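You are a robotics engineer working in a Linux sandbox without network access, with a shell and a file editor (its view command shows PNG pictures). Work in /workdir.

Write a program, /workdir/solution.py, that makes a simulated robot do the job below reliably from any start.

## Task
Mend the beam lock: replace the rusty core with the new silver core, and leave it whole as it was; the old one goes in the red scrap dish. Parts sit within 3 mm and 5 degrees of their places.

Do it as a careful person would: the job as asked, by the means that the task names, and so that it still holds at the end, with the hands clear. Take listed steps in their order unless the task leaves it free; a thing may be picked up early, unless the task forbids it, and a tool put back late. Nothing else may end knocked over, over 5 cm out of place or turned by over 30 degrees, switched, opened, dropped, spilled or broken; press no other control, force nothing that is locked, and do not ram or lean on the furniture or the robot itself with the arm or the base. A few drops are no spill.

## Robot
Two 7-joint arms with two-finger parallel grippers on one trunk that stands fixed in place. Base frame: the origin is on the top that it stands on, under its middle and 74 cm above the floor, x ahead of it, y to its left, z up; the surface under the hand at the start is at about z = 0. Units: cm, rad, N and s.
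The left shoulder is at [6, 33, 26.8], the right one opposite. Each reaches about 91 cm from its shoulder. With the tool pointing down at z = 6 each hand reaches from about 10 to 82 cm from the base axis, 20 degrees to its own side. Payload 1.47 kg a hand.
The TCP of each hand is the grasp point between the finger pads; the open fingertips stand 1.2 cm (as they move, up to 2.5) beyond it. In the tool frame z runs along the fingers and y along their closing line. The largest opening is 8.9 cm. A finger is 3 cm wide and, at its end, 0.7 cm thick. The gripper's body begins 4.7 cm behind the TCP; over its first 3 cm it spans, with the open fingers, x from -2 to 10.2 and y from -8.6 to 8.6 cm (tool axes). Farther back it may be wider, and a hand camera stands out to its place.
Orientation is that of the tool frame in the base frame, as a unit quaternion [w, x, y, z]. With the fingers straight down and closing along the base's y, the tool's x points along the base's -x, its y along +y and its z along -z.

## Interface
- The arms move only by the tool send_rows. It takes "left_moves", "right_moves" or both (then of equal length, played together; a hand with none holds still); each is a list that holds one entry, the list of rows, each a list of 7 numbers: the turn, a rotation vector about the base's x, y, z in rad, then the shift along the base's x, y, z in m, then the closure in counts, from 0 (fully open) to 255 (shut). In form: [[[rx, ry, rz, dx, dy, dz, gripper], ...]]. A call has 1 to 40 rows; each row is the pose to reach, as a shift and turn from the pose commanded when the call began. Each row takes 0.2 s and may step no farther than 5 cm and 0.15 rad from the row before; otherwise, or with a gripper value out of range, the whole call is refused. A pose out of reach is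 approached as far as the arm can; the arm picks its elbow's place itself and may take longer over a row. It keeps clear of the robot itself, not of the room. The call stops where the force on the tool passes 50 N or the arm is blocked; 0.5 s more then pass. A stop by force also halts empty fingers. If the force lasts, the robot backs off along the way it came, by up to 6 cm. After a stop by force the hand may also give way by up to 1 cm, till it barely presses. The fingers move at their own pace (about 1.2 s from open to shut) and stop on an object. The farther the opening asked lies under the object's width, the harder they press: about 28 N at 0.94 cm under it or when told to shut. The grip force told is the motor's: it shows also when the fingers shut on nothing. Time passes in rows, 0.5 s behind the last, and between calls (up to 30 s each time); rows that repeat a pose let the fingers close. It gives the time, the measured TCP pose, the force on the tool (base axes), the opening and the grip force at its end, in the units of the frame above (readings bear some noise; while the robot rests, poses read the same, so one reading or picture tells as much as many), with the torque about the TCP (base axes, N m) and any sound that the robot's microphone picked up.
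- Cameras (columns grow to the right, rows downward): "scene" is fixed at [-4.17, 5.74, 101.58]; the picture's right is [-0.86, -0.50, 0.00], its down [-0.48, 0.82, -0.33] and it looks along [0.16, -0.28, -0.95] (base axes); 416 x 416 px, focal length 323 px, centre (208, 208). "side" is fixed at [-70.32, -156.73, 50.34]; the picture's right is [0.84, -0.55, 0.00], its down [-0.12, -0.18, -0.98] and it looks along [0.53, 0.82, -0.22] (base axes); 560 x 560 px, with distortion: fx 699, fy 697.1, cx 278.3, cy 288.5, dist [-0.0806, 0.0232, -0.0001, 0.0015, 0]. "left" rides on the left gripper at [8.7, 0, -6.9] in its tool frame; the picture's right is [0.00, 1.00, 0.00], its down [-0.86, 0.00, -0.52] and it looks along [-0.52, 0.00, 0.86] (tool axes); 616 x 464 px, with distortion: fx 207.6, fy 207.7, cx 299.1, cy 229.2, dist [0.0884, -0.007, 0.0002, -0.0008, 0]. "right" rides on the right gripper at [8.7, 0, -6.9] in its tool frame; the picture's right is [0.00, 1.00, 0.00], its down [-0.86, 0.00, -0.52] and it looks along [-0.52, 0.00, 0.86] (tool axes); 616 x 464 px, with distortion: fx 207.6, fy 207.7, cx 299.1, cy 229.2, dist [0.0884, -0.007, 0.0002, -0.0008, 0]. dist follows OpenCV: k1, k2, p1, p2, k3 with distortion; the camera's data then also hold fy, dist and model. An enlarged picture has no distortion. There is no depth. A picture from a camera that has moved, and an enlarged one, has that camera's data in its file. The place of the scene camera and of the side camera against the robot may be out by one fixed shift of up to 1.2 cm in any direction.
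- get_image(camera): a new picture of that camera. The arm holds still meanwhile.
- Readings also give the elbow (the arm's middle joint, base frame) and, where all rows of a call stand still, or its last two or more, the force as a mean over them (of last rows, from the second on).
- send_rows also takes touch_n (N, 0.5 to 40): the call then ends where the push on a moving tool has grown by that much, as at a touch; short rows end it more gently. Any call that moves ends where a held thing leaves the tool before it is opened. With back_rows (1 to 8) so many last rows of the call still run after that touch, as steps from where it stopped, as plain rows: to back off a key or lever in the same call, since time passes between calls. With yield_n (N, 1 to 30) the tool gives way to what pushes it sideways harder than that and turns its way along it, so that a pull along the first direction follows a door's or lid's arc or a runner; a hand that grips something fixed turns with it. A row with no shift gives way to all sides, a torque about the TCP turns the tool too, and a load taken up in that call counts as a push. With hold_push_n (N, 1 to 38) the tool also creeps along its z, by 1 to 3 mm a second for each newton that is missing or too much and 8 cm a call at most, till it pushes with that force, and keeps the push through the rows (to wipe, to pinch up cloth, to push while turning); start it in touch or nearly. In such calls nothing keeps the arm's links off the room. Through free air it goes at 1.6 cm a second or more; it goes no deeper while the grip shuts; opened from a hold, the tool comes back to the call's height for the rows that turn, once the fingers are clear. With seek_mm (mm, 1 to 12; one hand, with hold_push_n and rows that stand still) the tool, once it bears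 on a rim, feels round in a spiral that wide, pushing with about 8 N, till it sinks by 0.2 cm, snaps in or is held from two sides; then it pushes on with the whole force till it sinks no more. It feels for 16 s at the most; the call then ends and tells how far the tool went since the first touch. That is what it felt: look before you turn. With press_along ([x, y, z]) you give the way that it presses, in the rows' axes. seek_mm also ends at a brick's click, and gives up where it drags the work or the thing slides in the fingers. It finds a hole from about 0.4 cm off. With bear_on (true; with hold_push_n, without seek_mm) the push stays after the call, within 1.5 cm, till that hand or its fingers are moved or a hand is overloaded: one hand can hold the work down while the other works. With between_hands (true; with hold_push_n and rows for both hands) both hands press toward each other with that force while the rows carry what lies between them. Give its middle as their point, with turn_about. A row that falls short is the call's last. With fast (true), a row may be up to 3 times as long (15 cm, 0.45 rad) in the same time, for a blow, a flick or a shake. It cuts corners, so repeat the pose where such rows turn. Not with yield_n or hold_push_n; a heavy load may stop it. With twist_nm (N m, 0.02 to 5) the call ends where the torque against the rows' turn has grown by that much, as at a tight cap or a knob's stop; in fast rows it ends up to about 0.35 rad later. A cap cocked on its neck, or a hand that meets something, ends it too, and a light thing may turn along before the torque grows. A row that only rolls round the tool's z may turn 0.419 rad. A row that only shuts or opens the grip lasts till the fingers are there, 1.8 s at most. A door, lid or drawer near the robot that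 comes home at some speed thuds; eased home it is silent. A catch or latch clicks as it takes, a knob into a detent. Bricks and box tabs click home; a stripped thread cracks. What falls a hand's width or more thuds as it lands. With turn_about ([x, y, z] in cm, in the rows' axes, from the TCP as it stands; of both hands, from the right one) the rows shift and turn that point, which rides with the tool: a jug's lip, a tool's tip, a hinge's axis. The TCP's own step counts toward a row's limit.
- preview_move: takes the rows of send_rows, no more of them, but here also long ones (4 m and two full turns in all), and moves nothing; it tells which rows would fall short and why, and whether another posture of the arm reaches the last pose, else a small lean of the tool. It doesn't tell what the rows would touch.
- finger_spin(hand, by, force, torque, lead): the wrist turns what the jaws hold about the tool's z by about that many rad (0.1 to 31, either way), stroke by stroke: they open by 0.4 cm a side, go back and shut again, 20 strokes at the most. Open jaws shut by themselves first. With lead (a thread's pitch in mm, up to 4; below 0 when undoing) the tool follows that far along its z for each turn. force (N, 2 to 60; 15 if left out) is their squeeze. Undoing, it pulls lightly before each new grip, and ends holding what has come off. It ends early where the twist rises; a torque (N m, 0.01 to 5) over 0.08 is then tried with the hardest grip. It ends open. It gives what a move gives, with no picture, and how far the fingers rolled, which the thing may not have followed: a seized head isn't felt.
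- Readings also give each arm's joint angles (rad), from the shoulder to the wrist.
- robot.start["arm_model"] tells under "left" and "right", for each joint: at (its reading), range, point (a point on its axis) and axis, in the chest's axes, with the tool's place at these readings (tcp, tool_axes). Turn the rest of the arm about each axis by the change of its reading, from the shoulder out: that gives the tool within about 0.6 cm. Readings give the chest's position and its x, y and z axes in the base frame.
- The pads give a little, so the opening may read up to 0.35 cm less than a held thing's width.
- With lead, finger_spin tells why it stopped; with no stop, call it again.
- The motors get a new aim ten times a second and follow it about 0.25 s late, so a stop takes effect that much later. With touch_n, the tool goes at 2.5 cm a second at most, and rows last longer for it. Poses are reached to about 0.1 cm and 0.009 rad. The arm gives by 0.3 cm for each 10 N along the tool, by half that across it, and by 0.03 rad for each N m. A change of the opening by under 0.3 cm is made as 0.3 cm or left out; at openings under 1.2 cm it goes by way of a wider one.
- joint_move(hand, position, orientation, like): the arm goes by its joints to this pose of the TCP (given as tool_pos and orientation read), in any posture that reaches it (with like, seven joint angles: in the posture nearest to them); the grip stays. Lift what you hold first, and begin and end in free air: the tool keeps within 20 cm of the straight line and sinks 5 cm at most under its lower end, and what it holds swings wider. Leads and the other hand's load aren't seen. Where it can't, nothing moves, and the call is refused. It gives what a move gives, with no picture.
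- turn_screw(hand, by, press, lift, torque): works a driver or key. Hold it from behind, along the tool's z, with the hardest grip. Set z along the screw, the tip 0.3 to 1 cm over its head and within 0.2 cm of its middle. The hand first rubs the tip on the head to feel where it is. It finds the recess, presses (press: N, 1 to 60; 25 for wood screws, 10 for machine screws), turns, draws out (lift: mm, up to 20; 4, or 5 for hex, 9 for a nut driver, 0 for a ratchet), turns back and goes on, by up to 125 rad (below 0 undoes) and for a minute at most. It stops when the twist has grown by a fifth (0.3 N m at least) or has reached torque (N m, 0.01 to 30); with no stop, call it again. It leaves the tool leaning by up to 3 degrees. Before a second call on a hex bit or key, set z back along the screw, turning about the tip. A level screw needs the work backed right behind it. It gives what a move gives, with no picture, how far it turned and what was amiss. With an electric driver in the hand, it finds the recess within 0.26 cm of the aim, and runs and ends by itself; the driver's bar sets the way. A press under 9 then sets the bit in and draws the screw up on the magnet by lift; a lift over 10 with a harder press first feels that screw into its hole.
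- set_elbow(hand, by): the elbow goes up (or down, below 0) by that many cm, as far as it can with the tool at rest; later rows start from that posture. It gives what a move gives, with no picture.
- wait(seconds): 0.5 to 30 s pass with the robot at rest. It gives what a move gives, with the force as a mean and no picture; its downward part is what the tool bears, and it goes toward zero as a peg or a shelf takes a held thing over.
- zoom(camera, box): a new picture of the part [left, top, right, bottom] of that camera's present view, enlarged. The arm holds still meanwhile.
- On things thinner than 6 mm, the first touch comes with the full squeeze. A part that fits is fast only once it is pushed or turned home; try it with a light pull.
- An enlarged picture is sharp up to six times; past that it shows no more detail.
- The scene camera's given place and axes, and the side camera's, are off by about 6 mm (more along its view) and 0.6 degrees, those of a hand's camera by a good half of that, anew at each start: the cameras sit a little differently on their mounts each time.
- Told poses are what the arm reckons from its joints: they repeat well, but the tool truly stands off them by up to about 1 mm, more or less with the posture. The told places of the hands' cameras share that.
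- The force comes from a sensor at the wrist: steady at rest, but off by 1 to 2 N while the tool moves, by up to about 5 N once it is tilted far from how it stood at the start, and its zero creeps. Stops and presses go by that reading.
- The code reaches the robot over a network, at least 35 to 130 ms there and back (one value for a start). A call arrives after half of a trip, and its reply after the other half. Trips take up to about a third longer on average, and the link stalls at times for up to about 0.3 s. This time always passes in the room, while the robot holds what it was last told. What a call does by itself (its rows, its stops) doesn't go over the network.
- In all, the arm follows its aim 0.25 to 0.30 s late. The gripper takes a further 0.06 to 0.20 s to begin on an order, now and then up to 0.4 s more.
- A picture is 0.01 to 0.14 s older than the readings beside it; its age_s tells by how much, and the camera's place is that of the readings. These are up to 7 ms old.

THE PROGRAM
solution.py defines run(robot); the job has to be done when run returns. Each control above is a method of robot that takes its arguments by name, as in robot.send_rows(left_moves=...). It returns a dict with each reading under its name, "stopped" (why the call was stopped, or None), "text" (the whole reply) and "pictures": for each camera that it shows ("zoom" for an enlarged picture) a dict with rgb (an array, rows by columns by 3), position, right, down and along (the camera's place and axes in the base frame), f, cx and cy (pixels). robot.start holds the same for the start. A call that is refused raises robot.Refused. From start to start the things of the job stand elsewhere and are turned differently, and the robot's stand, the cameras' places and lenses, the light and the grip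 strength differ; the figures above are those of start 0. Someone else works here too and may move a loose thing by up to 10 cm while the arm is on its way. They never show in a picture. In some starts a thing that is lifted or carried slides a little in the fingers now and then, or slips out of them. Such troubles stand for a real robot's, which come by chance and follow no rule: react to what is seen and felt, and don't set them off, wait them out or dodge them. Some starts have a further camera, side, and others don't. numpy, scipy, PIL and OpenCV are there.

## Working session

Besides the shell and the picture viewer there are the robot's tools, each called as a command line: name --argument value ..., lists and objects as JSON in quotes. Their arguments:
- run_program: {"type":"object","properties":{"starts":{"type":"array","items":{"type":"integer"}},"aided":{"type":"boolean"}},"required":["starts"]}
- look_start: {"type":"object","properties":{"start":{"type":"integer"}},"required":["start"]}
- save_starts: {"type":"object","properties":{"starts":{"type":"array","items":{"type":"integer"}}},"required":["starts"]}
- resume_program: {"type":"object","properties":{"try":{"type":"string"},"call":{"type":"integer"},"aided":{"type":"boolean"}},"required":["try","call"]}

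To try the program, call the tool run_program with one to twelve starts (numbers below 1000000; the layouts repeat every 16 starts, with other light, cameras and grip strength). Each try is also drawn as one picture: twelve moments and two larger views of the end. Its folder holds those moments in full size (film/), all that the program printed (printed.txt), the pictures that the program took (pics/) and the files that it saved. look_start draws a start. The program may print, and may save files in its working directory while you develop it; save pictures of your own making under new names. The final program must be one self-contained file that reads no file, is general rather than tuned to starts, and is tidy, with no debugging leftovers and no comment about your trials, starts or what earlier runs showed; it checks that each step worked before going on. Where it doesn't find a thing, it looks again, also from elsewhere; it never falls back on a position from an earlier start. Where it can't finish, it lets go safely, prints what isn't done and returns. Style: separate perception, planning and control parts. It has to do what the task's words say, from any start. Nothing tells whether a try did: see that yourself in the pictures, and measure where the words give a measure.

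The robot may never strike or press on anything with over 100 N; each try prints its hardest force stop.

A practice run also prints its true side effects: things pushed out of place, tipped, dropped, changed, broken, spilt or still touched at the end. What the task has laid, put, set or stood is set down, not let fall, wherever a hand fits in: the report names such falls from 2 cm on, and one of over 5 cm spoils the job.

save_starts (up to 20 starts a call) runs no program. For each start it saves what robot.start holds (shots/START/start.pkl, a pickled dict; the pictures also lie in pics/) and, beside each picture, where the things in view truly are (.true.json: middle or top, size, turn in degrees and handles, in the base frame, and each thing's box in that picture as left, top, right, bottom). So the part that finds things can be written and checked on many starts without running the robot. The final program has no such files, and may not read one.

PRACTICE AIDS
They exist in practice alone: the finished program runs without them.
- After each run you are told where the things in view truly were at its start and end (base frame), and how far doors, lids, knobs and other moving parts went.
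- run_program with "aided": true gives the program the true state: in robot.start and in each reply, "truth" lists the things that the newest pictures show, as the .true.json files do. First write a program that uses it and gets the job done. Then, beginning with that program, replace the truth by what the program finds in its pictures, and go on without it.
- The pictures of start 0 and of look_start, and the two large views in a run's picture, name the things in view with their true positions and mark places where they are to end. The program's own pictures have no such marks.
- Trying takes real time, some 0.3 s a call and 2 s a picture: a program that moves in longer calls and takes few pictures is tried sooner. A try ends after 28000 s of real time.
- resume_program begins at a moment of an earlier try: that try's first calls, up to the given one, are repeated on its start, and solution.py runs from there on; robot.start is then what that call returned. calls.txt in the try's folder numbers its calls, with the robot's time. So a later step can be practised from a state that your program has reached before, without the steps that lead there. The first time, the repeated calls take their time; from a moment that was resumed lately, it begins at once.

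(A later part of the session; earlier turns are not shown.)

```bash
cd /workdir; cat src/c_plan.py | grep -v "^\s*log(" | sed -n 95,520p
```

```text
    def frames(self, joints):
        """How each link has moved from the stretched arm, for many postures: turns and shifts."""
        joints = np.atleast_2d(joints)
        turns, shifts = [np.tile(np.eye(3), (len(joints), 1, 1))], [np.tile(self.shoulder, (len(joints), 1))]
        for axis, point, angle in zip(self.axes, JOINT_POINTS, joints.T):
            turn = turns[-1] @ spin(axis, angle)
            shifts.append(shifts[-1] + turns[-1] @ point - turn @ point)
            turns.append(turn)
        return np.stack(turns, 1), np.stack(shifts, 1)

    def tool(self, joints):
        turns, shifts = self.frames(joints)
        return Pose(shifts[0, 7], turns[0, 7]) @ STRETCHED_TOOL

    def tcp(self, joints):
        turns, shifts = self.frames(joints)
        return turns[:, 7] @ STRETCHED_TOOL.pos + shifts[:, 7]

    def draw_in(self, joints, low, high):
        """A posture near a given one, well within the joints' ranges, that has the TCP in a box."""
        for _ in range(5):
            joints = np.clip(joints, self.low + 0.15, self.high - 0.15)
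            place, *moved = self.tcp(np.vstack([joints, joints + 1e-4 * np.eye(7)]))
            off = np.clip(place, low, high) - place
            if np.abs(off).max() < 0.5:
                break
            joints = joints + np.linalg.pinv((moved - place).T[off != 0] / 1e-4) @ off[off != 0]
        return np.clip(joints, self.low + 0.15, self.high - 0.15)

    def balls(self, joints, opening, load=None):
        """Centres (posture, ball, xyz), radii and links of the balls that cover the arm."""
        hand = np.vstack([HAND_BALLS, finger_balls(opening), np.reshape([] if load is None else load, (-1, 4))])
        links = np.r_[ARM_BALLS[:, 0], np.full(len(hand), 7)].astype(int)
        points = np.vstack([ARM_BALLS[:, 1:4] * [1, self.sense, 1], STRETCHED_TOOL(hand[:, :3])])
        turns, shifts = self.frames(joints)
        centres = np.einsum("nbij,bj->nbi", turns[:, links], points) + shifts[:, links]
        return centres, np.r_[ARM_BALLS[:, 4], hand[:, 3]], links

    def postures(self, pose, step=0.05):
        """All postures within the joints' ranges that reach a pose, sampled over the last joint."""
        q7 = np.arange(self.low[6], self.high[6], step)
        link6 = pose.rot @ STRETCHED_TOOL.rot.T @ spin(self.axes[6], -q7)
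        reach = pose.pos + link6 @ (JOINT_POINTS[5] - STRETCHED_TOOL.pos) - self.shoulder
        upper, fore = JOINT_POINTS[3], JOINT_POINTS[5] - JOINT_POINTS[3]
        cosine = ((reach ** 2).sum(1) - upper @ upper - fore @ fore) / (2 * np.sqrt(upper @ upper * (fore @ fore)))
        keep = np.abs(cosine) < 1
        if not keep.any():
            return np.zeros((0, 7))
        q7, link6, along = q7[keep], link6[keep], unit(reach[keep])
        q4 = np.arccos(cosine[keep]) + np.arctan2(upper[0], upper[2]) - np.arctan2(fore[0], fore[2])
        bend = spin(Y, q4)
        own_along = unit(upper + bend @ fore)
        own_across = np.cross(Y, own_along)
        # The elbow swings about the line to the wrist until the forearm is square to joint 6.
        axis6 = link6[:, :, 1]
        lean = (axis6 * along).sum(1)
        first = axis6 - lean[:, None] * along
        size = np.linalg.norm(first, axis=1) + 1e-9
        first /= size[:, None]
        cosine = -lean * (bend[:, :, 2] * own_along).sum(1) / (size * (bend[:, :, 2] * own_across).sum(1))
        sine = np.sqrt(np.maximum(1 - cosine ** 2, 0))
        found = []
        for swing, flip in itertools.product((1, -1), (1, -1)):
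            across = cosine[:, None] * first + swing * sine[:, None] * np.cross(along, first)
            link3 = (np.stack([along, across, np.cross(along, across)], 2)
                     @ np.stack([own_along, own_across, np.cross(own_along, own_across)], 1))
            wrist = np.swapaxes(link3 @ bend, 1, 2) @ link6
            joints = np.c_[self.sense * np.arctan2(flip * link3[:, 1, 2], flip * link3[:, 0, 2]),
                           flip * np.arccos(np.clip(link3[:, 2, 2], -1, 1)),
                           self.sense * np.arctan2(flip * link3[:, 2, 1], -flip * link3[:, 2, 0]), q4,
                           self.sense * np.arctan2(-wrist[:, 0, 1], wrist[:, 1, 1]),
                           np.arctan2(-wrist[:, 2, 0], wrist[:, 2, 2]), q7]
            found.append(joints[(np.abs(cosine) <= 1) & (self.slack(joints) > 0)])
        return np.vstack(found)

    def slack(self, joints):
        """The least distance of any joint from an end of its range."""
        return np.minimum(joints - self.low, self.high - joints).min(-1)

    def follow(self, joints, pose):
        """Where many postures end when they go to a pose with the least joint motion.

        Also gives how freely each can move there (the Jacobian's least singular value)."""
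        joints = np.array(joints, float)
        for _ in range(40):
            turns, shifts = self.frames(joints)
            tcp = turns[:, 7] @ STRETCHED_TOOL.pos + shifts[:, 7]
            left = np.c_[pose.pos - tcp, 25 * rotvec(pose.rot @ np.swapaxes(turns[:, 7] @ STRETCHED_TOOL.rot, 1, 2))]
            axes = np.einsum("nkij,kj->nki", turns[:, :7], np.array(self.axes))
            points = np.einsum("nkij,kj->nki", turns[:, :7], JOINT_POINTS) + shifts[:, :7]
            rates = np.concatenate([np.cross(axes, tcp[:, None] - points), 25 * axes], 2)
            square = np.swapaxes(rates, 1, 2) @ rates
            size = np.linalg.norm(left, axis=1)
            if np.percentile(size, 90) < 0.01:
                break
            left *= np.minimum(1, 2.5 / (size + 1e-9))[:, None]
            joints += (rates @ np.linalg.solve(square + 0.3 * np.eye(6), left[..., None]))[..., 0]
        freedom = np.sqrt(np.maximum(np.linalg.eigvalsh(square)[:, 0], 0))
        return joints, np.where(size < 0.1, freedom, 0)


class Room:
    """The space that the arms may use, and the boxes in it that they keep clear of."""

    def __init__(self, scene):
        self.scene = scene
        self.low, self.high = np.array([-35.0, -70.0, 0.0]), np.array([68.0, 49.0, 88.0])
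        # The camera mast with its bar, and its round foot with the margin that the robot keeps from it.
        self.fixed = [box([0, 0, 45], [2.2, 2.2, 45], Pose([0, 0, 10], spin(Y, -0.245))),
                      box([-2.5, 0, 8.5], [10.2, 3, 2.8])]
        self.fixed += [box([0, 0, 3], [6.2, 1.7, 3], Pose.level(0, 0, 0, yaw)) for yaw in np.arange(6) * np.pi / 6]

    def widen(self, points, by):
        """Takes the space to either side of some points as free of walls."""
        sideways = np.reshape(points, (-1, 3))[:, 1]
        self.low[1], self.high[1] = min(self.low[1], sideways.min() - by), max(self.high[1], sideways.max() + by)

    def to_things(self, points, parts=True, but=None):
        """How far each point is from the nearest box."""
        boxes = self.fixed + [(thing.pose @ frame, half) for thing in self.scene.standing(but)
                              if parts or not isinstance(thing, Part) for frame, half in thing.boxes]
        if self.scene.leaflet.pose is None:
            boxes.append(box([50, 0, 14], [20, 100, 14]))    # what hasn't been seen yet
        least = np.inf
        for frame, half in boxes:
            out = np.abs(frame.local(points)) - half
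            least = np.minimum(least, np.linalg.norm(np.maximum(out, 0), axis=-1) + np.minimum(out.max(-1), 0))
        return least

    def to_bounds(self, points):
        """How far each point is from the bounds, along each axis."""
        return np.minimum(points - self.low, self.high - points)

    def distance(self, points, parts):
        """How far each point is from the bounds and from the nearest box."""
        return np.minimum(self.to_bounds(points).min(-1), self.to_things(points, parts))


class Planner:
    """Chooses postures, and joint paths between them."""

    # Raised and pointing ahead, with the shoulder's bulge turned away from the work.
    REST = np.array([2.4, 0.35, -2.4, 1.75, 0.0, 1.55, 0.0])
    TRUNK_MARGIN = 1.5      # the robot keeps its hands this far from its columns and shoulders
    MEETINGS = np.array([[28, 0, 15], [28, 0, 22], [30, 0, 30], [36, 0, 36]])

    def __init__(self, start, room):
        self.arms = {side: Kinematics(start, side) for side in SIDES}
        self.room = room
        self.random = np.random.default_rng(0)
        self.dead_ends = []     # (side, pose) that an arm has failed to get to
        self.misses = []        # poses at which the fingers have failed to get hold of a part

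    def clearance(self, side, joints, opening, other=None, load=None):
        """The least gap of each posture to the room, to the arm itself and to the other arm.

        Without a load (balls in the tool frame) the fingers are at work and may touch things."""
        arm = self.arms[side]
        centres, radii, links = arm.balls(joints, opening, load)
        other_joints, other_opening = other or (self.REST, 0.0)
        theirs, their_radii, their_links = self.arms[other_side(side)].balls(other_joints, other_opening)
        their_radii = their_radii + self.TRUNK_MARGIN * (their_links <= 2)

        def least_gap(one, one_radii, two, two_radii):
            square = (one ** 2).sum(-1)[:, :, None] + (two ** 2).sum(-1)[:, None] - 2 * one @ np.swapaxes(two, 1, 2)
            return (np.sqrt(np.maximum(square, 0)) - one_radii[:, None] - two_radii).min((1, 2))

        travelling = load is not None
        body = (links > 1) & ((radii > 2.1) | travelling)
        gaps = [(self.room.distance(centres[:, body], travelling) - radii[body]).min(1) * (1 if travelling else 2),
                least_gap(centres[:, body], radii[body], theirs, their_radii)]
        for near, far, margin in ((links <= 2, links >= 5, self.TRUNK_MARGIN), (links == 0, links == 4, 0),
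                                  ((links == 3) | (links == 4), links == 7, 0), (links == 5, links == 7, -2)):
            gaps.append(least_gap(centres[:, near], radii[near], centres[:, far], radii[far]) - margin)
        return np.min(gaps, 0)

    def rate(self, side, joints, poses, opening, other):
        """Takes postures through some poses. Gives where they end, and their merits: -1 for those of no use."""
        arm, joints, merit = self.arms[side], np.array(joints), np.ones(len(joints))
        for pose in poses:
            alive = merit > -0.2
            if alive.any():
                there, freedom = arm.follow(joints[alive], pose)
                joints[alive] = there
                merit[alive] = np.min([merit[alive], self.clearance(side, there, opening, other) / 5,
                                       (freedom - 1.5) / 7, arm.slack(there) / 0.35,
                                       (1.7 - np.abs(there[:, 1])) / 0.7], 0)
        for pose in (pose for one, pose in self.dead_ends if one == side and poses):
            distance, angle = poses[0].gap(pose)
            if distance < 9 and poses[0].rot[:, 2] @ pose.rot[:, 2] > 0.97:
                merit = np.minimum(merit, 0.5) - (0.35 if angle < 0.3 else 0.2)
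        return joints, np.where(merit > -0.2, merit, -1)

    def worth(self, side, joints, poses, later, opening, other):
        """How well postures serve for some poses and, less weighty, for going on to later ones."""
        joints, now = self.rate(side, joints, poses, opening, other)
        then = self.rate(side, joints, later, opening, other)[1]
        return np.where(now > -1, np.minimum(now, 0.5) + 0.1 * now + 0.6 * np.clip(then, -0.2, 0.4), -1)

    def starts(self, side, poses, opening, other=None):
        """Postures at the first pose from which the arm can go through all poses, and their merits."""
        joints, merit = self.rate(side, self.arms[side].postures(poses[-1], 0.1), poses[::-1], opening, other)
        return joints[merit > -1], merit[merit > -1]

    def choices(self, side, poses, later, opening, near, other):
        """Such postures with their worth; first those that are good, natural and near to a given one."""
        joints = self.starts(side, poses, opening, other)[0]
        worth = self.worth(side, joints, poses, later, opening, other)
        strain = np.abs(joints) @ [0, 0.1, 0, 0, 0.1, 0, 0]
        order = np.argsort(strain + 0.04 * np.linalg.norm(joints - near, axis=1) - worth)
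        return joints[order], worth[order]

    def merit(self, side, poses, opening):
        """How well an arm reaches some poses: 1 with ease, under 0 not at all."""
        return self.starts(side, poses, opening)[1].max(initial=-1)

    def ease(self, hand, poses):
        """How well an arm reaches some poses, above all without a change of its posture: 1 at the best."""
        direct = self.rate(hand.side, hand.joints[None], poses, hand.opening, None)[1][0]
        merit = direct if direct > 0.5 else self.merit(hand.side, poses, hand.opening)
        return min(merit, 0.5) + np.clip(direct, -0.2, 0.5)

    def glides(self, side, joints, begin, end, opening, other, load):
        """Clear ways for the tool from one pose to another, the low and short ones first, with their last postures."""
        arm, turn = self.arms[side], rotvec(end.rot @ begin.rot.T)
        angle = np.linalg.norm(turn)
        turns = [turn, turn * (1 - 2 * np.pi / angle)] if angle > 1 else [turn]
        for turn, bow, rise in itertools.product(turns, (0, 5, 10), (0, 3, 7, 12)):
            way, postures = arch(begin, end, turn, bow, rise), [np.array([joints])]
            for pose in way:
                there, freedom = arm.follow(postures[-1], pose)
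                if freedom[0] < 2 or arm.slack(there)[0] < 0.05:
                    break
                postures.append(there)
            else:
                gaps = self.clearance(side, np.vstack(postures[1:]), opening, other, load)
                places = np.array([pose.pos for pose in way])
                # An end may be tighter than the way has to be; the margin grows with the distance from it.
                margin = np.min([gaps[k] - 0.3 + 0.15 * np.linalg.norm(places - places[k], axis=1) for k in (0, -1)], 0)
                if np.all(gaps > np.minimum(margin, 2.0)):
                    yield way, postures[-1]

    def path(self, side, begin, end, opening, other, load, leash, berth):
        """Postures from begin to end with straight stretches between them that give all things a berth.

        The tool keeps to the box between its two ends, widened by the leash."""
        arm, ends = self.arms[side], np.array([begin, end])
        at_ends = self.clearance(side, ends, opening, other, load)
        low = arm.tcp(ends).min(0) - leash * np.array([0.5, 1.5, 1])
        high = arm.tcp(ends).max(0) + leash * np.array([1, 1.5, 1])

        def clear(a, b):
            joints = np.linspace(a, b, 2 + int(np.abs(b - a).max() / 0.04))
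            places = arm.tcp(joints)
            margin = np.min([np.minimum(gap - 0.4 + 6 * np.linalg.norm(joints - posture, axis=1), berth)
                             for gap, posture in zip(at_ends, ends)], 0)
            return (np.all((low < places) & (places < high))
                    and np.all(self.clearance(side, joints, opening, other, load) > margin))

        def grow(tree, toward):
            branch = min(tree, key=lambda way: np.linalg.norm(way[-1] - toward))
            aim = branch[-1] + (toward - branch[-1]) * min(1, 0.8 / np.linalg.norm(toward - branch[-1]))
            aim = arm.draw_in(aim, low + 2, high - 2)
            if np.linalg.norm(aim - branch[-1]) > 0.05 and clear(branch[-1], aim):
                tree.append(branch + [aim])
                return aim

        if clear(begin, end):
            return [begin, end]
        trees = [[[begin]], [[end]]]
        for attempt in range(700):
            grown, waiting = trees[attempt % 2], trees[1 - attempt % 2]
            spread = 0.3 + attempt / 300
            aim = grow(grown, begin + self.random.random() * (end - begin) + self.random.normal(0, spread, 7))
            for _ in range(0 if aim is None else 4):
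                partner = min(waiting, key=lambda way: np.linalg.norm(way[-1] - aim))
                if clear(aim, partner[-1]):
                    way = grown[-1] + partner[::-1]
                    return self.shorten(way[::-1] if attempt % 2 else way, clear)
                if grow(waiting, aim) is None:
                    break
        return None

    def shorten(self, way, clear):
        for _ in range(60):
            if len(way) < 3:
                break
            i, j = np.sort(self.random.choice(len(way) - 1, 2, replace=False))
            a, b = (way[k] + self.random.random() * (way[k + 1] - way[k]) for k in (i, j))
            if clear(a, b):
                way = way[:i + 1] + [a, b] + way[j + 1:]
        short, k = [way[0]], 0
        while k < len(way) - 1:
            k = next(j for j in range(len(way) - 1, k, -1) if j == k + 1 or clear(way[k], way[j]))
            short.append(way[k])
        return short

    # ---- grips and places

    def elbow_rooms(self, part, places, rots, opening, every=1):
        """The least gap between the things around a part and a gripper, for many places and axes of its tool."""
        edges = gripper_shape(round(min(opening, FULL_OPENING), 1)).points[::every]
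        balls = np.vstack([np.c_[edges, np.zeros(len(edges))], HAND_BALLS + [0, 0, 0, 0.5]])
        centres = balls[:, :3] @ np.swapaxes(rots, -1, -2) + np.expand_dims(places + 0.15 * UP, -2)
        gaps = [self.openness(centres, part), centres[..., 2] + 0.2, self.to_columns(centres) - 6.5]
        return (np.min(gaps, 0) - balls[:, 3]).min(-1)

    def elbow_room(self, part, tool, opening):
        return self.elbow_rooms(part, tool.pos, tool.rot, opening)

    def openness(self, points, but=None):
        """How far each point is from the things and from the walls."""
        return np.minimum(self.room.to_things(points, but=but), self.room.to_bounds(points)[..., :2].min(-1))

    def to_columns(self, points):
        """How far each point is from the axis of the nearer arm's column."""
        return np.min([np.linalg.norm((points - arm.shoulder)[..., :2], axis=-1) for arm in self.arms.values()], 0)

    def cramp(self, points):
        """How far each point lies within the zones around the columns and the mast where the hands are hindered."""
        return np.maximum(15 - self.to_columns(points), 13 - np.linalg.norm(points[..., :2], axis=-1)).clip(0)

    def blindness(self, tool, point):
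        """How much of the place around a point is hidden from the camera of a tool at a pose."""
        around = circle(1.5, max(point[2], 0.4), *point[:2])
        sights = around + np.linspace(0, 1, 30)[:, None, None] ** 2 * (tool(Eyes.MOUNT.pos) - around)
        blocked = self.room.to_things(sights, parts=False) < -0.1
        return (blocked.any(0) & ~blocked[0]).mean()

    def missed(self, tool):
        """How often the fingers have failed at about this pose."""
        return sum(old.gap(tool)[0] < 1 and abs(old.rot[:, 1] @ tool.rot[:, 1]) > 0.9 for old in self.misses)

    def best_in_reach(self, plans, part):
        """The best of some plans, with the arm that serves it best. A hard reach or a poor sight lowers the rank."""
        plans = [replace(plan, rank=plan.rank - 0.5 * self.blindness(plan.poses[0], part.middle)) for plan in plans]
        best = Plan()
        for plan, side in itertools.product(sorted(plans, key=lambda plan: -plan.rank), SIDES):
            if plan.rank < best.rank:
                break
            merit = self.merit(side, plan.poses, plan.opening)
            rank = plan.rank + 4 * min(merit - 0.25, 0) + 0.05 * (merit - 1)
            if merit > -0.15 and rank > best.rank:
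                best = replace(plan, rank=rank, side=side)
        return best

    @staticmethod
    def tool_at(part, grip):
        """The tool's pose for a grip. A part that leans a little in its hole is taken from straight above."""
        tool = part.pose @ grip
        return plumb(tool, part.pose(0.8 * part.length * UP)) if part.base else tool

    def reaches(self, part, target):
        """Whether a hand can take a part by its head to a pose."""
        return any(self.merit(side, approach(target @ grip), part.width + 1.5) > 0
                   for side, grip in itertools.product(SIDES, part.grips))

    def top_grip(self, part, targets):
        """The hand and the grip that best take an upright part to one of its targets, and the poses there."""
        options, opening = [], part.width + 1.5
        for side, grip in itertools.product(SIDES, part.grips):
            poses = approach(self.tool_at(part, grip))
            if part.base is None and self.elbow_room(part, poses[-1], part.width + SPARE_OPENING) < 0:
                continue
            joints = self.starts(side, poses, opening)[0]
            for later in [approach(target @ grip) for target in targets] + [[]]:
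                there = self.merit(side, later, opening) if later else -0.5
                if len(joints) and there > -1:
                    worth = self.worth(side, joints, poses, later, opening, None).max()
                    failures = sum(one == side for one, _ in self.dead_ends)
                    options.append((worth + min(there, 0.4) - 0.1 * failures, side, grip, later))
        return max(options, key=lambda entry: entry[0])[1:] if options else None

    @staticmethod
    def loose_grips(part):
        """Ways to take a part that lies about: the tool's pose, the width, the kind of hold and the risk of a miss.

        Fingers that close askew turn the part until it lies along them."""
        points, axis = part.pose((part.outline or part.shape).points), part.pose.rot[:, 2 if part.stem else 1]
        on_end = part.round and abs(axis[2]) > 0.95
        for turn in np.arange(0, 3.1, np.pi / (8 if on_end else 16)):
            frame = Pose.level(*part.pose.pos[:2], 0, np.arctan2(axis[1], axis[0]) + turn)
            lengths, _, heights = frame.local(points).T
            middle, askew = frame.local(part.middle)[0], bool(turn and not on_end)
            if askew:
                ways = [(middle + off, 0, 2.0, Hold.BODY) for off in np.arange(-8, 9) * 0.25]
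            else:
                ways = [(along, lean, 2.0, Hold.BODY)
                        for along in np.arange(lengths.min() - 0.2, lengths.max() + 0.7, 0.5)
                        for lean in (0, -0.45, 0.45, -0.8, 0.8)]
            if on_end and part.upside_down:
                ways += [(0, 0, part.stem - 0.2, Hold.END)]
            elif not turn and part.stem and abs(axis[2]) < 0.3:
                ways += [(part.stem - back, 0, 2.0, Hold.END) for back in (1.5, 1.8, 2.1)]
            elif not turn and not part.stem and part.upside_down:
                ways += [(along, 0, 2.0, Hold.END) for along in (-3.6, 3.6)]
            for (along, lean, depth, hold), half_turn, higher in itertools.product(ways, (0, np.pi), (0, 0.3)):
                near = heights[np.abs(lengths - along) < 1.6]
                if not len(near):
                    continue
                height = max(heights.min() + 0.1, near.min() - 0.2, near.max() - depth) + higher
                tips = (frame @ Pose([along, 0, height], spin(UP, half_turn) @ DOWN).turned(Y, lean)
                        @ Pose([1.3 * np.sign(lean), 0, 0]))
                x, y, z = tips.local(points).T
                covered, beside = y[(np.abs(x) < 1.0) & (z < -0.2)], y[(np.abs(x) < 1.8) & (z < 0.1)]
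                risk = 0.9 * abs(lean) + 0.2 * higher + 0.3 * askew + (0.04 + 0.3 * askew) * abs(along - middle)
                if hold is Hold.END and not higher:
                    width = part.stem_width(tips.rot[:, 1])
                    yield tips @ Pose([0, 0, -fingertip(width)]), width, hold, risk
                elif hold is Hold.BODY and len(covered) and np.ptp(beside) < FULL_OPENING - 0.4:
                    width = np.ptp(beside)      # a square grip has to have the widest part between its pads
                    if askew or np.ptp(covered) > width - 0.12:
                        yield tips @ Pose([0, beside.min() + width / 2, -fingertip(width)]), width, hold, risk

    def loose_grip(self, part, to_hand_over):
        """The best way to take a lying part; if it can be, one that lets the other hand take it over."""
        best = {}
        for tool, width, hold, risk in self.loose_grips(part):
            opening = width + SPARE_OPENING
            room = self.elbow_room(part, tool, opening)
            if room > -0.5 and width > part.thinnest + 1:       # the fingers need room all the way in
                room = min(room, *(self.elbow_room(part, tool, share * width) for share in (0.1, 0.6)))
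            rank = (crowding(room) - risk - 0.7 * self.missed(tool) - 0.02 * width
                    - 0.1 * (tool.rot[:, 0] @ part.pose.rot[:, 2] > 0.5)
                    + (hold is Hold.END and room > 0.05) * (1 if to_hand_over else 0.4))
```

```bash
cd /workdir; sed -n 1,175p src/b3_scene.py | grep -v "^\s*log("
```

```text
# =============================================================================
# Perception: the things of the job, and where they are
# =============================================================================

def box(middle, half, frame=Pose()):
    return frame @ Pose(middle), np.array(half, float)


def lying(height, slope, roll=0.0):
    """The pose of a part on its side, with its tip at a height and its head toward +x."""
    return Pose([0, 0, height], spin(Y, np.pi / 2 - slope) @ spin(UP, np.pi / 2 + roll))


def from_above(height, yaw):
    """The two ways for the tool to take an upright part, in the part's frame."""
    return [Pose([0, 0, height], spin(UP, yaw + half_turn) @ DOWN) for half_turn in (0, np.pi)]


@dataclass(eq=False)
class Thing:
    name: str
    shape: Shape                # seen from near
    boxes: list                 # what the arms keep clear of
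    size: float                 # the radius of the part of it that is looked at
    spot: tuple                 # the middle of that part
    outline: Shape = None       # seen from afar, where that differs
    colour: object = None       # a test of (red, green, blue) that holds around its spot
    tint: object = None         # a mix of the logs of (red, green, blue) in which it stands out when it lies about
    yaws: tuple = (0, 2 * np.pi)    # how it may be turned
    base: object = None         # the thing or hand that carries it
    local: Pose = None          # its pose there, or in the room; None while it isn't known
    trace: np.ndarray = None    # where it was when it went missing

    @property
    def pose(self):
        return self.base.pose @ self.local if self.base else self.local

    def put(self, pose, base=None):
        self.base, self.local = base, pose

    def lose(self):
        self.trace = self.pose.pos
        self.put(None)


@dataclass(eq=False)
class Socket:
    """A hole that takes a part."""
    base: Thing
    seats: list                 # the part's poses in it
    depth: float                # how far the part goes in
    lean: float = 0             # how far it may lean there


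@dataclass(eq=False)
class Part(Thing):
    """A part of the lock. Its frame has its origin at its lower end, and z up when it is fitted."""
    length: float = 0
    width: float = 0            # between the pads
    grips: list = ()
    home: Socket = None         # in the lock
    berth: Socket = None        # in the stand
    rests: list = ()            # how it may lie on level ground
    stem: float = None          # up to where it may be held while the other hand takes its head
    play: tuple = ()            # how far it may turn in the fingers, about the tool's axes
    in_grip: Shape = None       # seen from a hand that is set to take its head, where that differs
    round: bool = False         # whether its head can be gripped from all sides
    fallen: bool = False        # whether it lies where it fell, and not where it was set down

    @property
    def middle(self):
        return self.pose([0, 0, self.length / 2])

    @property
    def upright(self):
        return self.pose.rot[2, 2] > 0.88

    @property
    def upside_down(self):
        return self.pose.rot[2, 2] < -0.97

    @property
    def stands(self):
        """Whether it can stand upright on the table."""
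        return any(rest.rot[2, 2] > 0.99 for rest in self.rests)

    def on_table(self, pose):
        """Whether it rests on the bare table at a pose."""
        return any(abs(abs(rest.rot[2, 2]) - abs(pose.rot[2, 2])) < 0.07
                   and abs(rest([0, 0, self.length / 2])[2] - pose([0, 0, self.length / 2])[2]) < 0.2
                   and (self.stem or abs(pose.rot[2, 2]) > 0.995) for rest in self.rests)

    def stem_width(self, direction):
        """Its width along a direction in the room, where it is held for the other hand."""
        points = self.shape.points
        return np.ptp(self.pose(points[points[:, 2] < self.stem]) @ direction) if self.stem else self.width

    @property
    def thinnest(self):
        """The least width at which the fingers can have a hold on it."""
        return min(self.width, self.stem_width(self.pose.rot[:, 0]) if self.stem else self.length)

    @property
    def balls(self):
        return [[*point, 0.5] for point in self.shape.points[::40]]


def either_way(*place):
    return [Pose(place), Pose(place).turned(UP, np.pi)]


class Scene:
    """What is known of the things on the table."""

    def __init__(self):
        self.lock = lock = Thing(
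            "beam lock", HOUSING_SHAPE,
            [box([0, 0, 3.3], [19.8, 5.5, 1.3]), box([0, 0, 2.5], [19.8, 4.8, 1.5]),
             box([0, 0, 2.48], [19.8, 3.7, 2.48]), box([0, 0, 6], [2.8, 4.7, 1.7])]
            + [box([0, 0, -0.6], [3.1, 2.3, 0.6], Pose([14.5, 2.5 * s, 6.2], spin(X, 0.46 * s))) for s in (-1, 1)],
            6.0, (0, 0, 8), BEAM_SHAPE)
        self.stand = stand = Thing(
            "stand", STAND_SHAPE, [box([0, 0, 0.45], [6.5, 5.5, 0.45])]
            + [box([x, y, top / 2], [a, b, top / 2]) for a, b, top, x, y in STAND_BLOCKS], 8.5, (0, 1, 0.9),
            colour=lambda r, g, b: (r > 1.25 * b) & (r * b < 1.2 * g * g))
        self.dish = Thing(
            "scrap dish", DISH_SHAPE, [box([0, 0, 0.2], [6.5, 5, 0.2])]
            + [box([6.3 * s, 0, 1.5], [0.2, 5, 1.5]) for s in (-1, 1)]
            + [box([0, 4.8 * s, 1.5], [6.5, 0.2, 1.5]) for s in (-1, 1)], 9.5, (0, 0, 1.5),
            colour=lambda r, g, b: (r > 1.3 * g) & (r * b > 1.2 * g * g))
        self.leaflet = Thing(
            "leaflet", LEAFLET_SHAPE, [box([0, 3, 15], [21, 3, 15.5], SHEET), box([0, 12, 4], [21, 8, 4])],
            24.0, (0, 2, 4), yaws=(-2.6, -0.5))
        self.key = Part(
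            "key", KEY_SHAPE, [box([0, 0, 2.65], [1.2, 0.5, 2.65])], 4.0, (0, 0, 4.1),
            colour=lambda r, g, b: b > 1.26 * g, length=5.3, width=0.6, grips=from_above(5.55, 0),
            home=Socket(lock, [Pose([0, 0, 6.15])], 2.35), berth=Socket(stand, either_way(3.4, -2, 0.9), 1.4, 0.2),
            rests=[lying(0.3, 0), lying(1.18, 0, np.pi / 2)], stem=2.2, play=(0.015, 0.05, 0.01))
        self.pin = Part(
            "ring pin", PIN_SHAPE, [box([0, 0, 2.35], [1.1, 0.4, 2.35])], 3.6, (0, 0, 2.4),
            tint=lambda r, g, b: np.maximum((r + g) / 2 - b, 0.15), length=4.7, width=0.24, grips=from_above(5.4, 0),
            home=Socket(lock, [Pose([0, 2.8, 6.2])], 2.3), berth=Socket(stand, either_way(3.4, 3, 0.9), 1.4, 0.2),
            rests=[lying(0.66, -0.12), lying(0.1, 0.11)], stem=1.9, play=(0.02, 0.05, 0.02), in_grip=PIN_EDGE_ON)
        self.plate = Part(
            "plate", PLATE_SHAPE, [box([0, 0, 0.4], [1.7, 4.2, 0.4])], 6.0, (0, 0, 0.8),
            length=0.8, width=3.4, grips=from_above(2.57, np.pi / 2),
            home=Socket(lock, [Pose([0, 0, 7.7])], 0.8),
            rests=[Pose()], play=(0.02, 0.06, 0.01))
        self.old_core = self.core("rusty core", lambda r, g, b: r > 1.5 * b)
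        self.new_core = self.core("new core", lambda r, g, b: r < 1.5 * b)
        self.things = [self.lock, self.stand, self.dish, self.leaflet,
                       self.key, self.pin, self.plate, self.old_core, self.new_core]
        for part in (self.key, self.pin, self.plate, self.old_core):
            part.put(part.home.seats[0], lock)

    def core(self, name, colour):
        return Part(
            name, CORE_SHAPE, [box([0, 0, 1.6], [0.95, 0.95, 1.6])], 3.0, (0, 0, 2.4), CORE_BARREL, colour,
            length=3.2, width=1.48, grips=from_above(5.04, np.pi / 2),
            home=Socket(self.lock, either_way(0, 0, 5.3), 2.2),
            rests=[lying(0.6, 0.164), Pose(), Pose([0, 0, 3.2], DOWN)], stem=1.55, play=(0.02, 0.06, 0.06),
            in_grip=CORE_BARREL, round=True)

    def known(self):
        return [thing for thing in self.things
                if thing.local is not None and (thing.base is None or thing.base.pose is not None)]

    def standing(self, but=None):
        """The known things that no hand holds."""
        return [thing for thing in self.known() if thing is not but and thing.base in (None, *self.things)]

    def parts_points(self):
        """The points of each part whose place is known."""
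```

View /workdir/runs/057_start331/film.png

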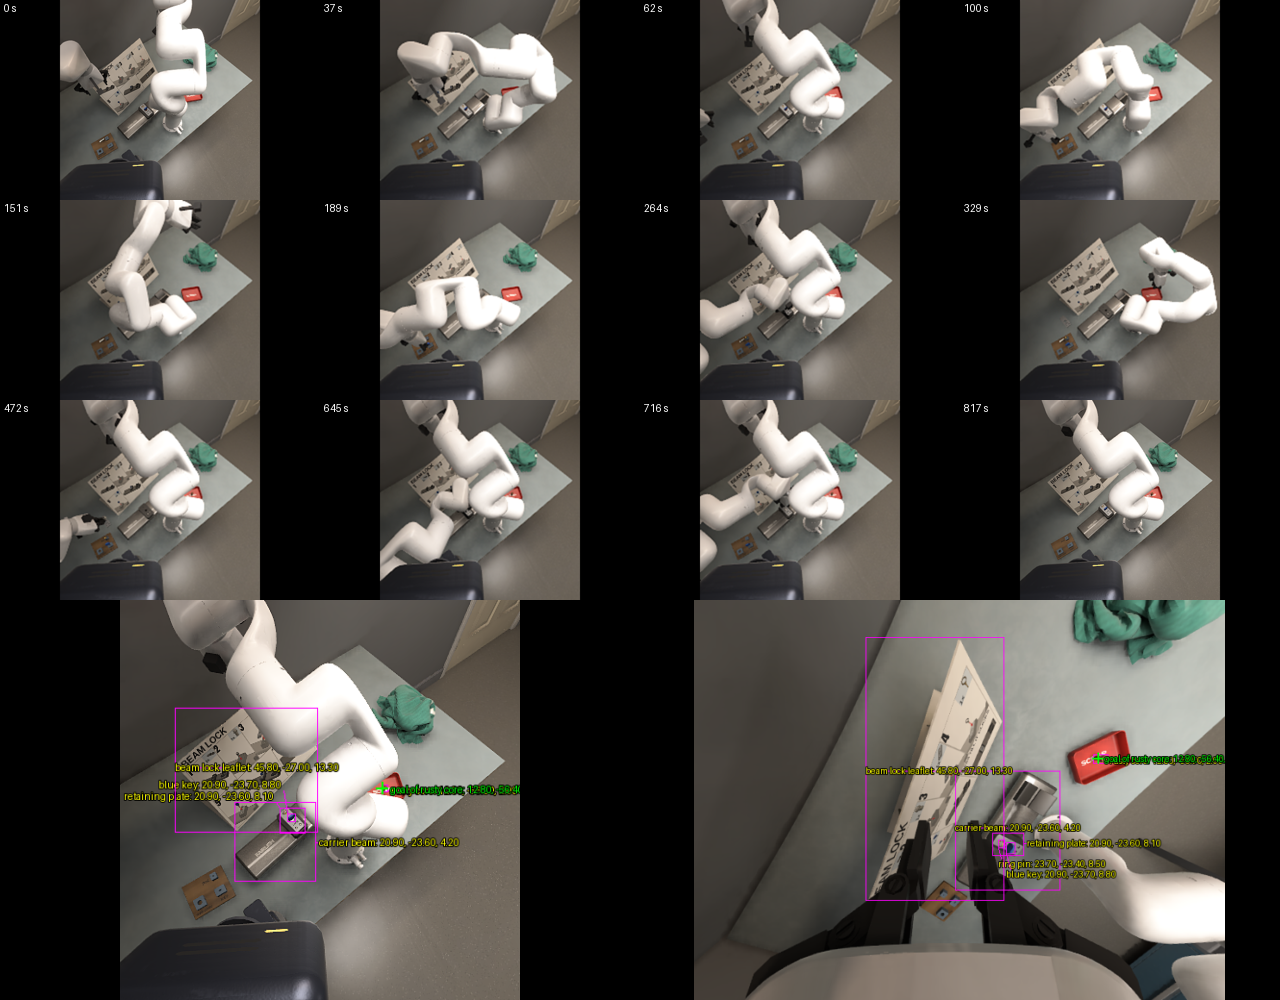

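```bash
cd /workdir; ls runs/057_start331 runs/057_start331/pics | head -30; ls runs/057_start331/pics | wc -l; for s in 331 332 333 334 335 336; do echo $s; grep -i -E "left the|leaves|slip|thud|lost" runs/057_start$s/calls.txt | cut -c1-220 | head; done; head -5 runs/057_start331/calls.txt | cut -c1-200
```

```text
runs/057_start331:
calls.txt
film
film.png
pics
printed.txt
solution.py

runs/057_start331/pics:
000_left.json
000_left.png
000_right.json
000_right.png
000_scene.json
000_scene.png
000_side.json
000_side.png
023_zoom.json
023_zoom.png
024_zoom.json
024_zoom.png
026_zoom.json
026_zoom.png
027_zoom.json
027_zoom.png
030_zoom.json
030_zoom.png
033_zoom.json
033_zoom.png
034_zoom.json
172
331
332
333
334
335
336
1 1.3 s send_rows
2 2.7 s joint_move
3 3.8 s joint_move
4 5.0 s joint_move
5 6.2 s joint_move
```

```bash
cd /workdir; python - <<'E'
import glob,cv2,numpy as np
for s in (331,335):
    calls={int(l.split()[0]):l.split()[1] for l in open(f'runs/057_start{s}/calls.txt') if l[0].isdigit()}
    fs=sorted(glob.glob(f'runs/057_start{s}/pics/*_zoom.png'))
    ims=[]
    for f in fs:
        k=int(f.split('/')[-1][:3]); im=cv2.imread(f); im=cv2.resize(im,(128,128),interpolation=cv2.INTER_AREA)
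        cv2.putText(im,f'{k} {calls.get(k,"")}',(2,12),0,0.42,(0,255,255),1); ims.append(im)
    n=12
    while len(ims)%n: ims.append(np.zeros((128,128,3),np.uint8))
    cv2.imwrite(f'dev/m{s}.png',np.vstack([np.hstack(ims[i:i+n]) for i in range(0,len(ims),n)]))
E
```

```text
(no output)
```

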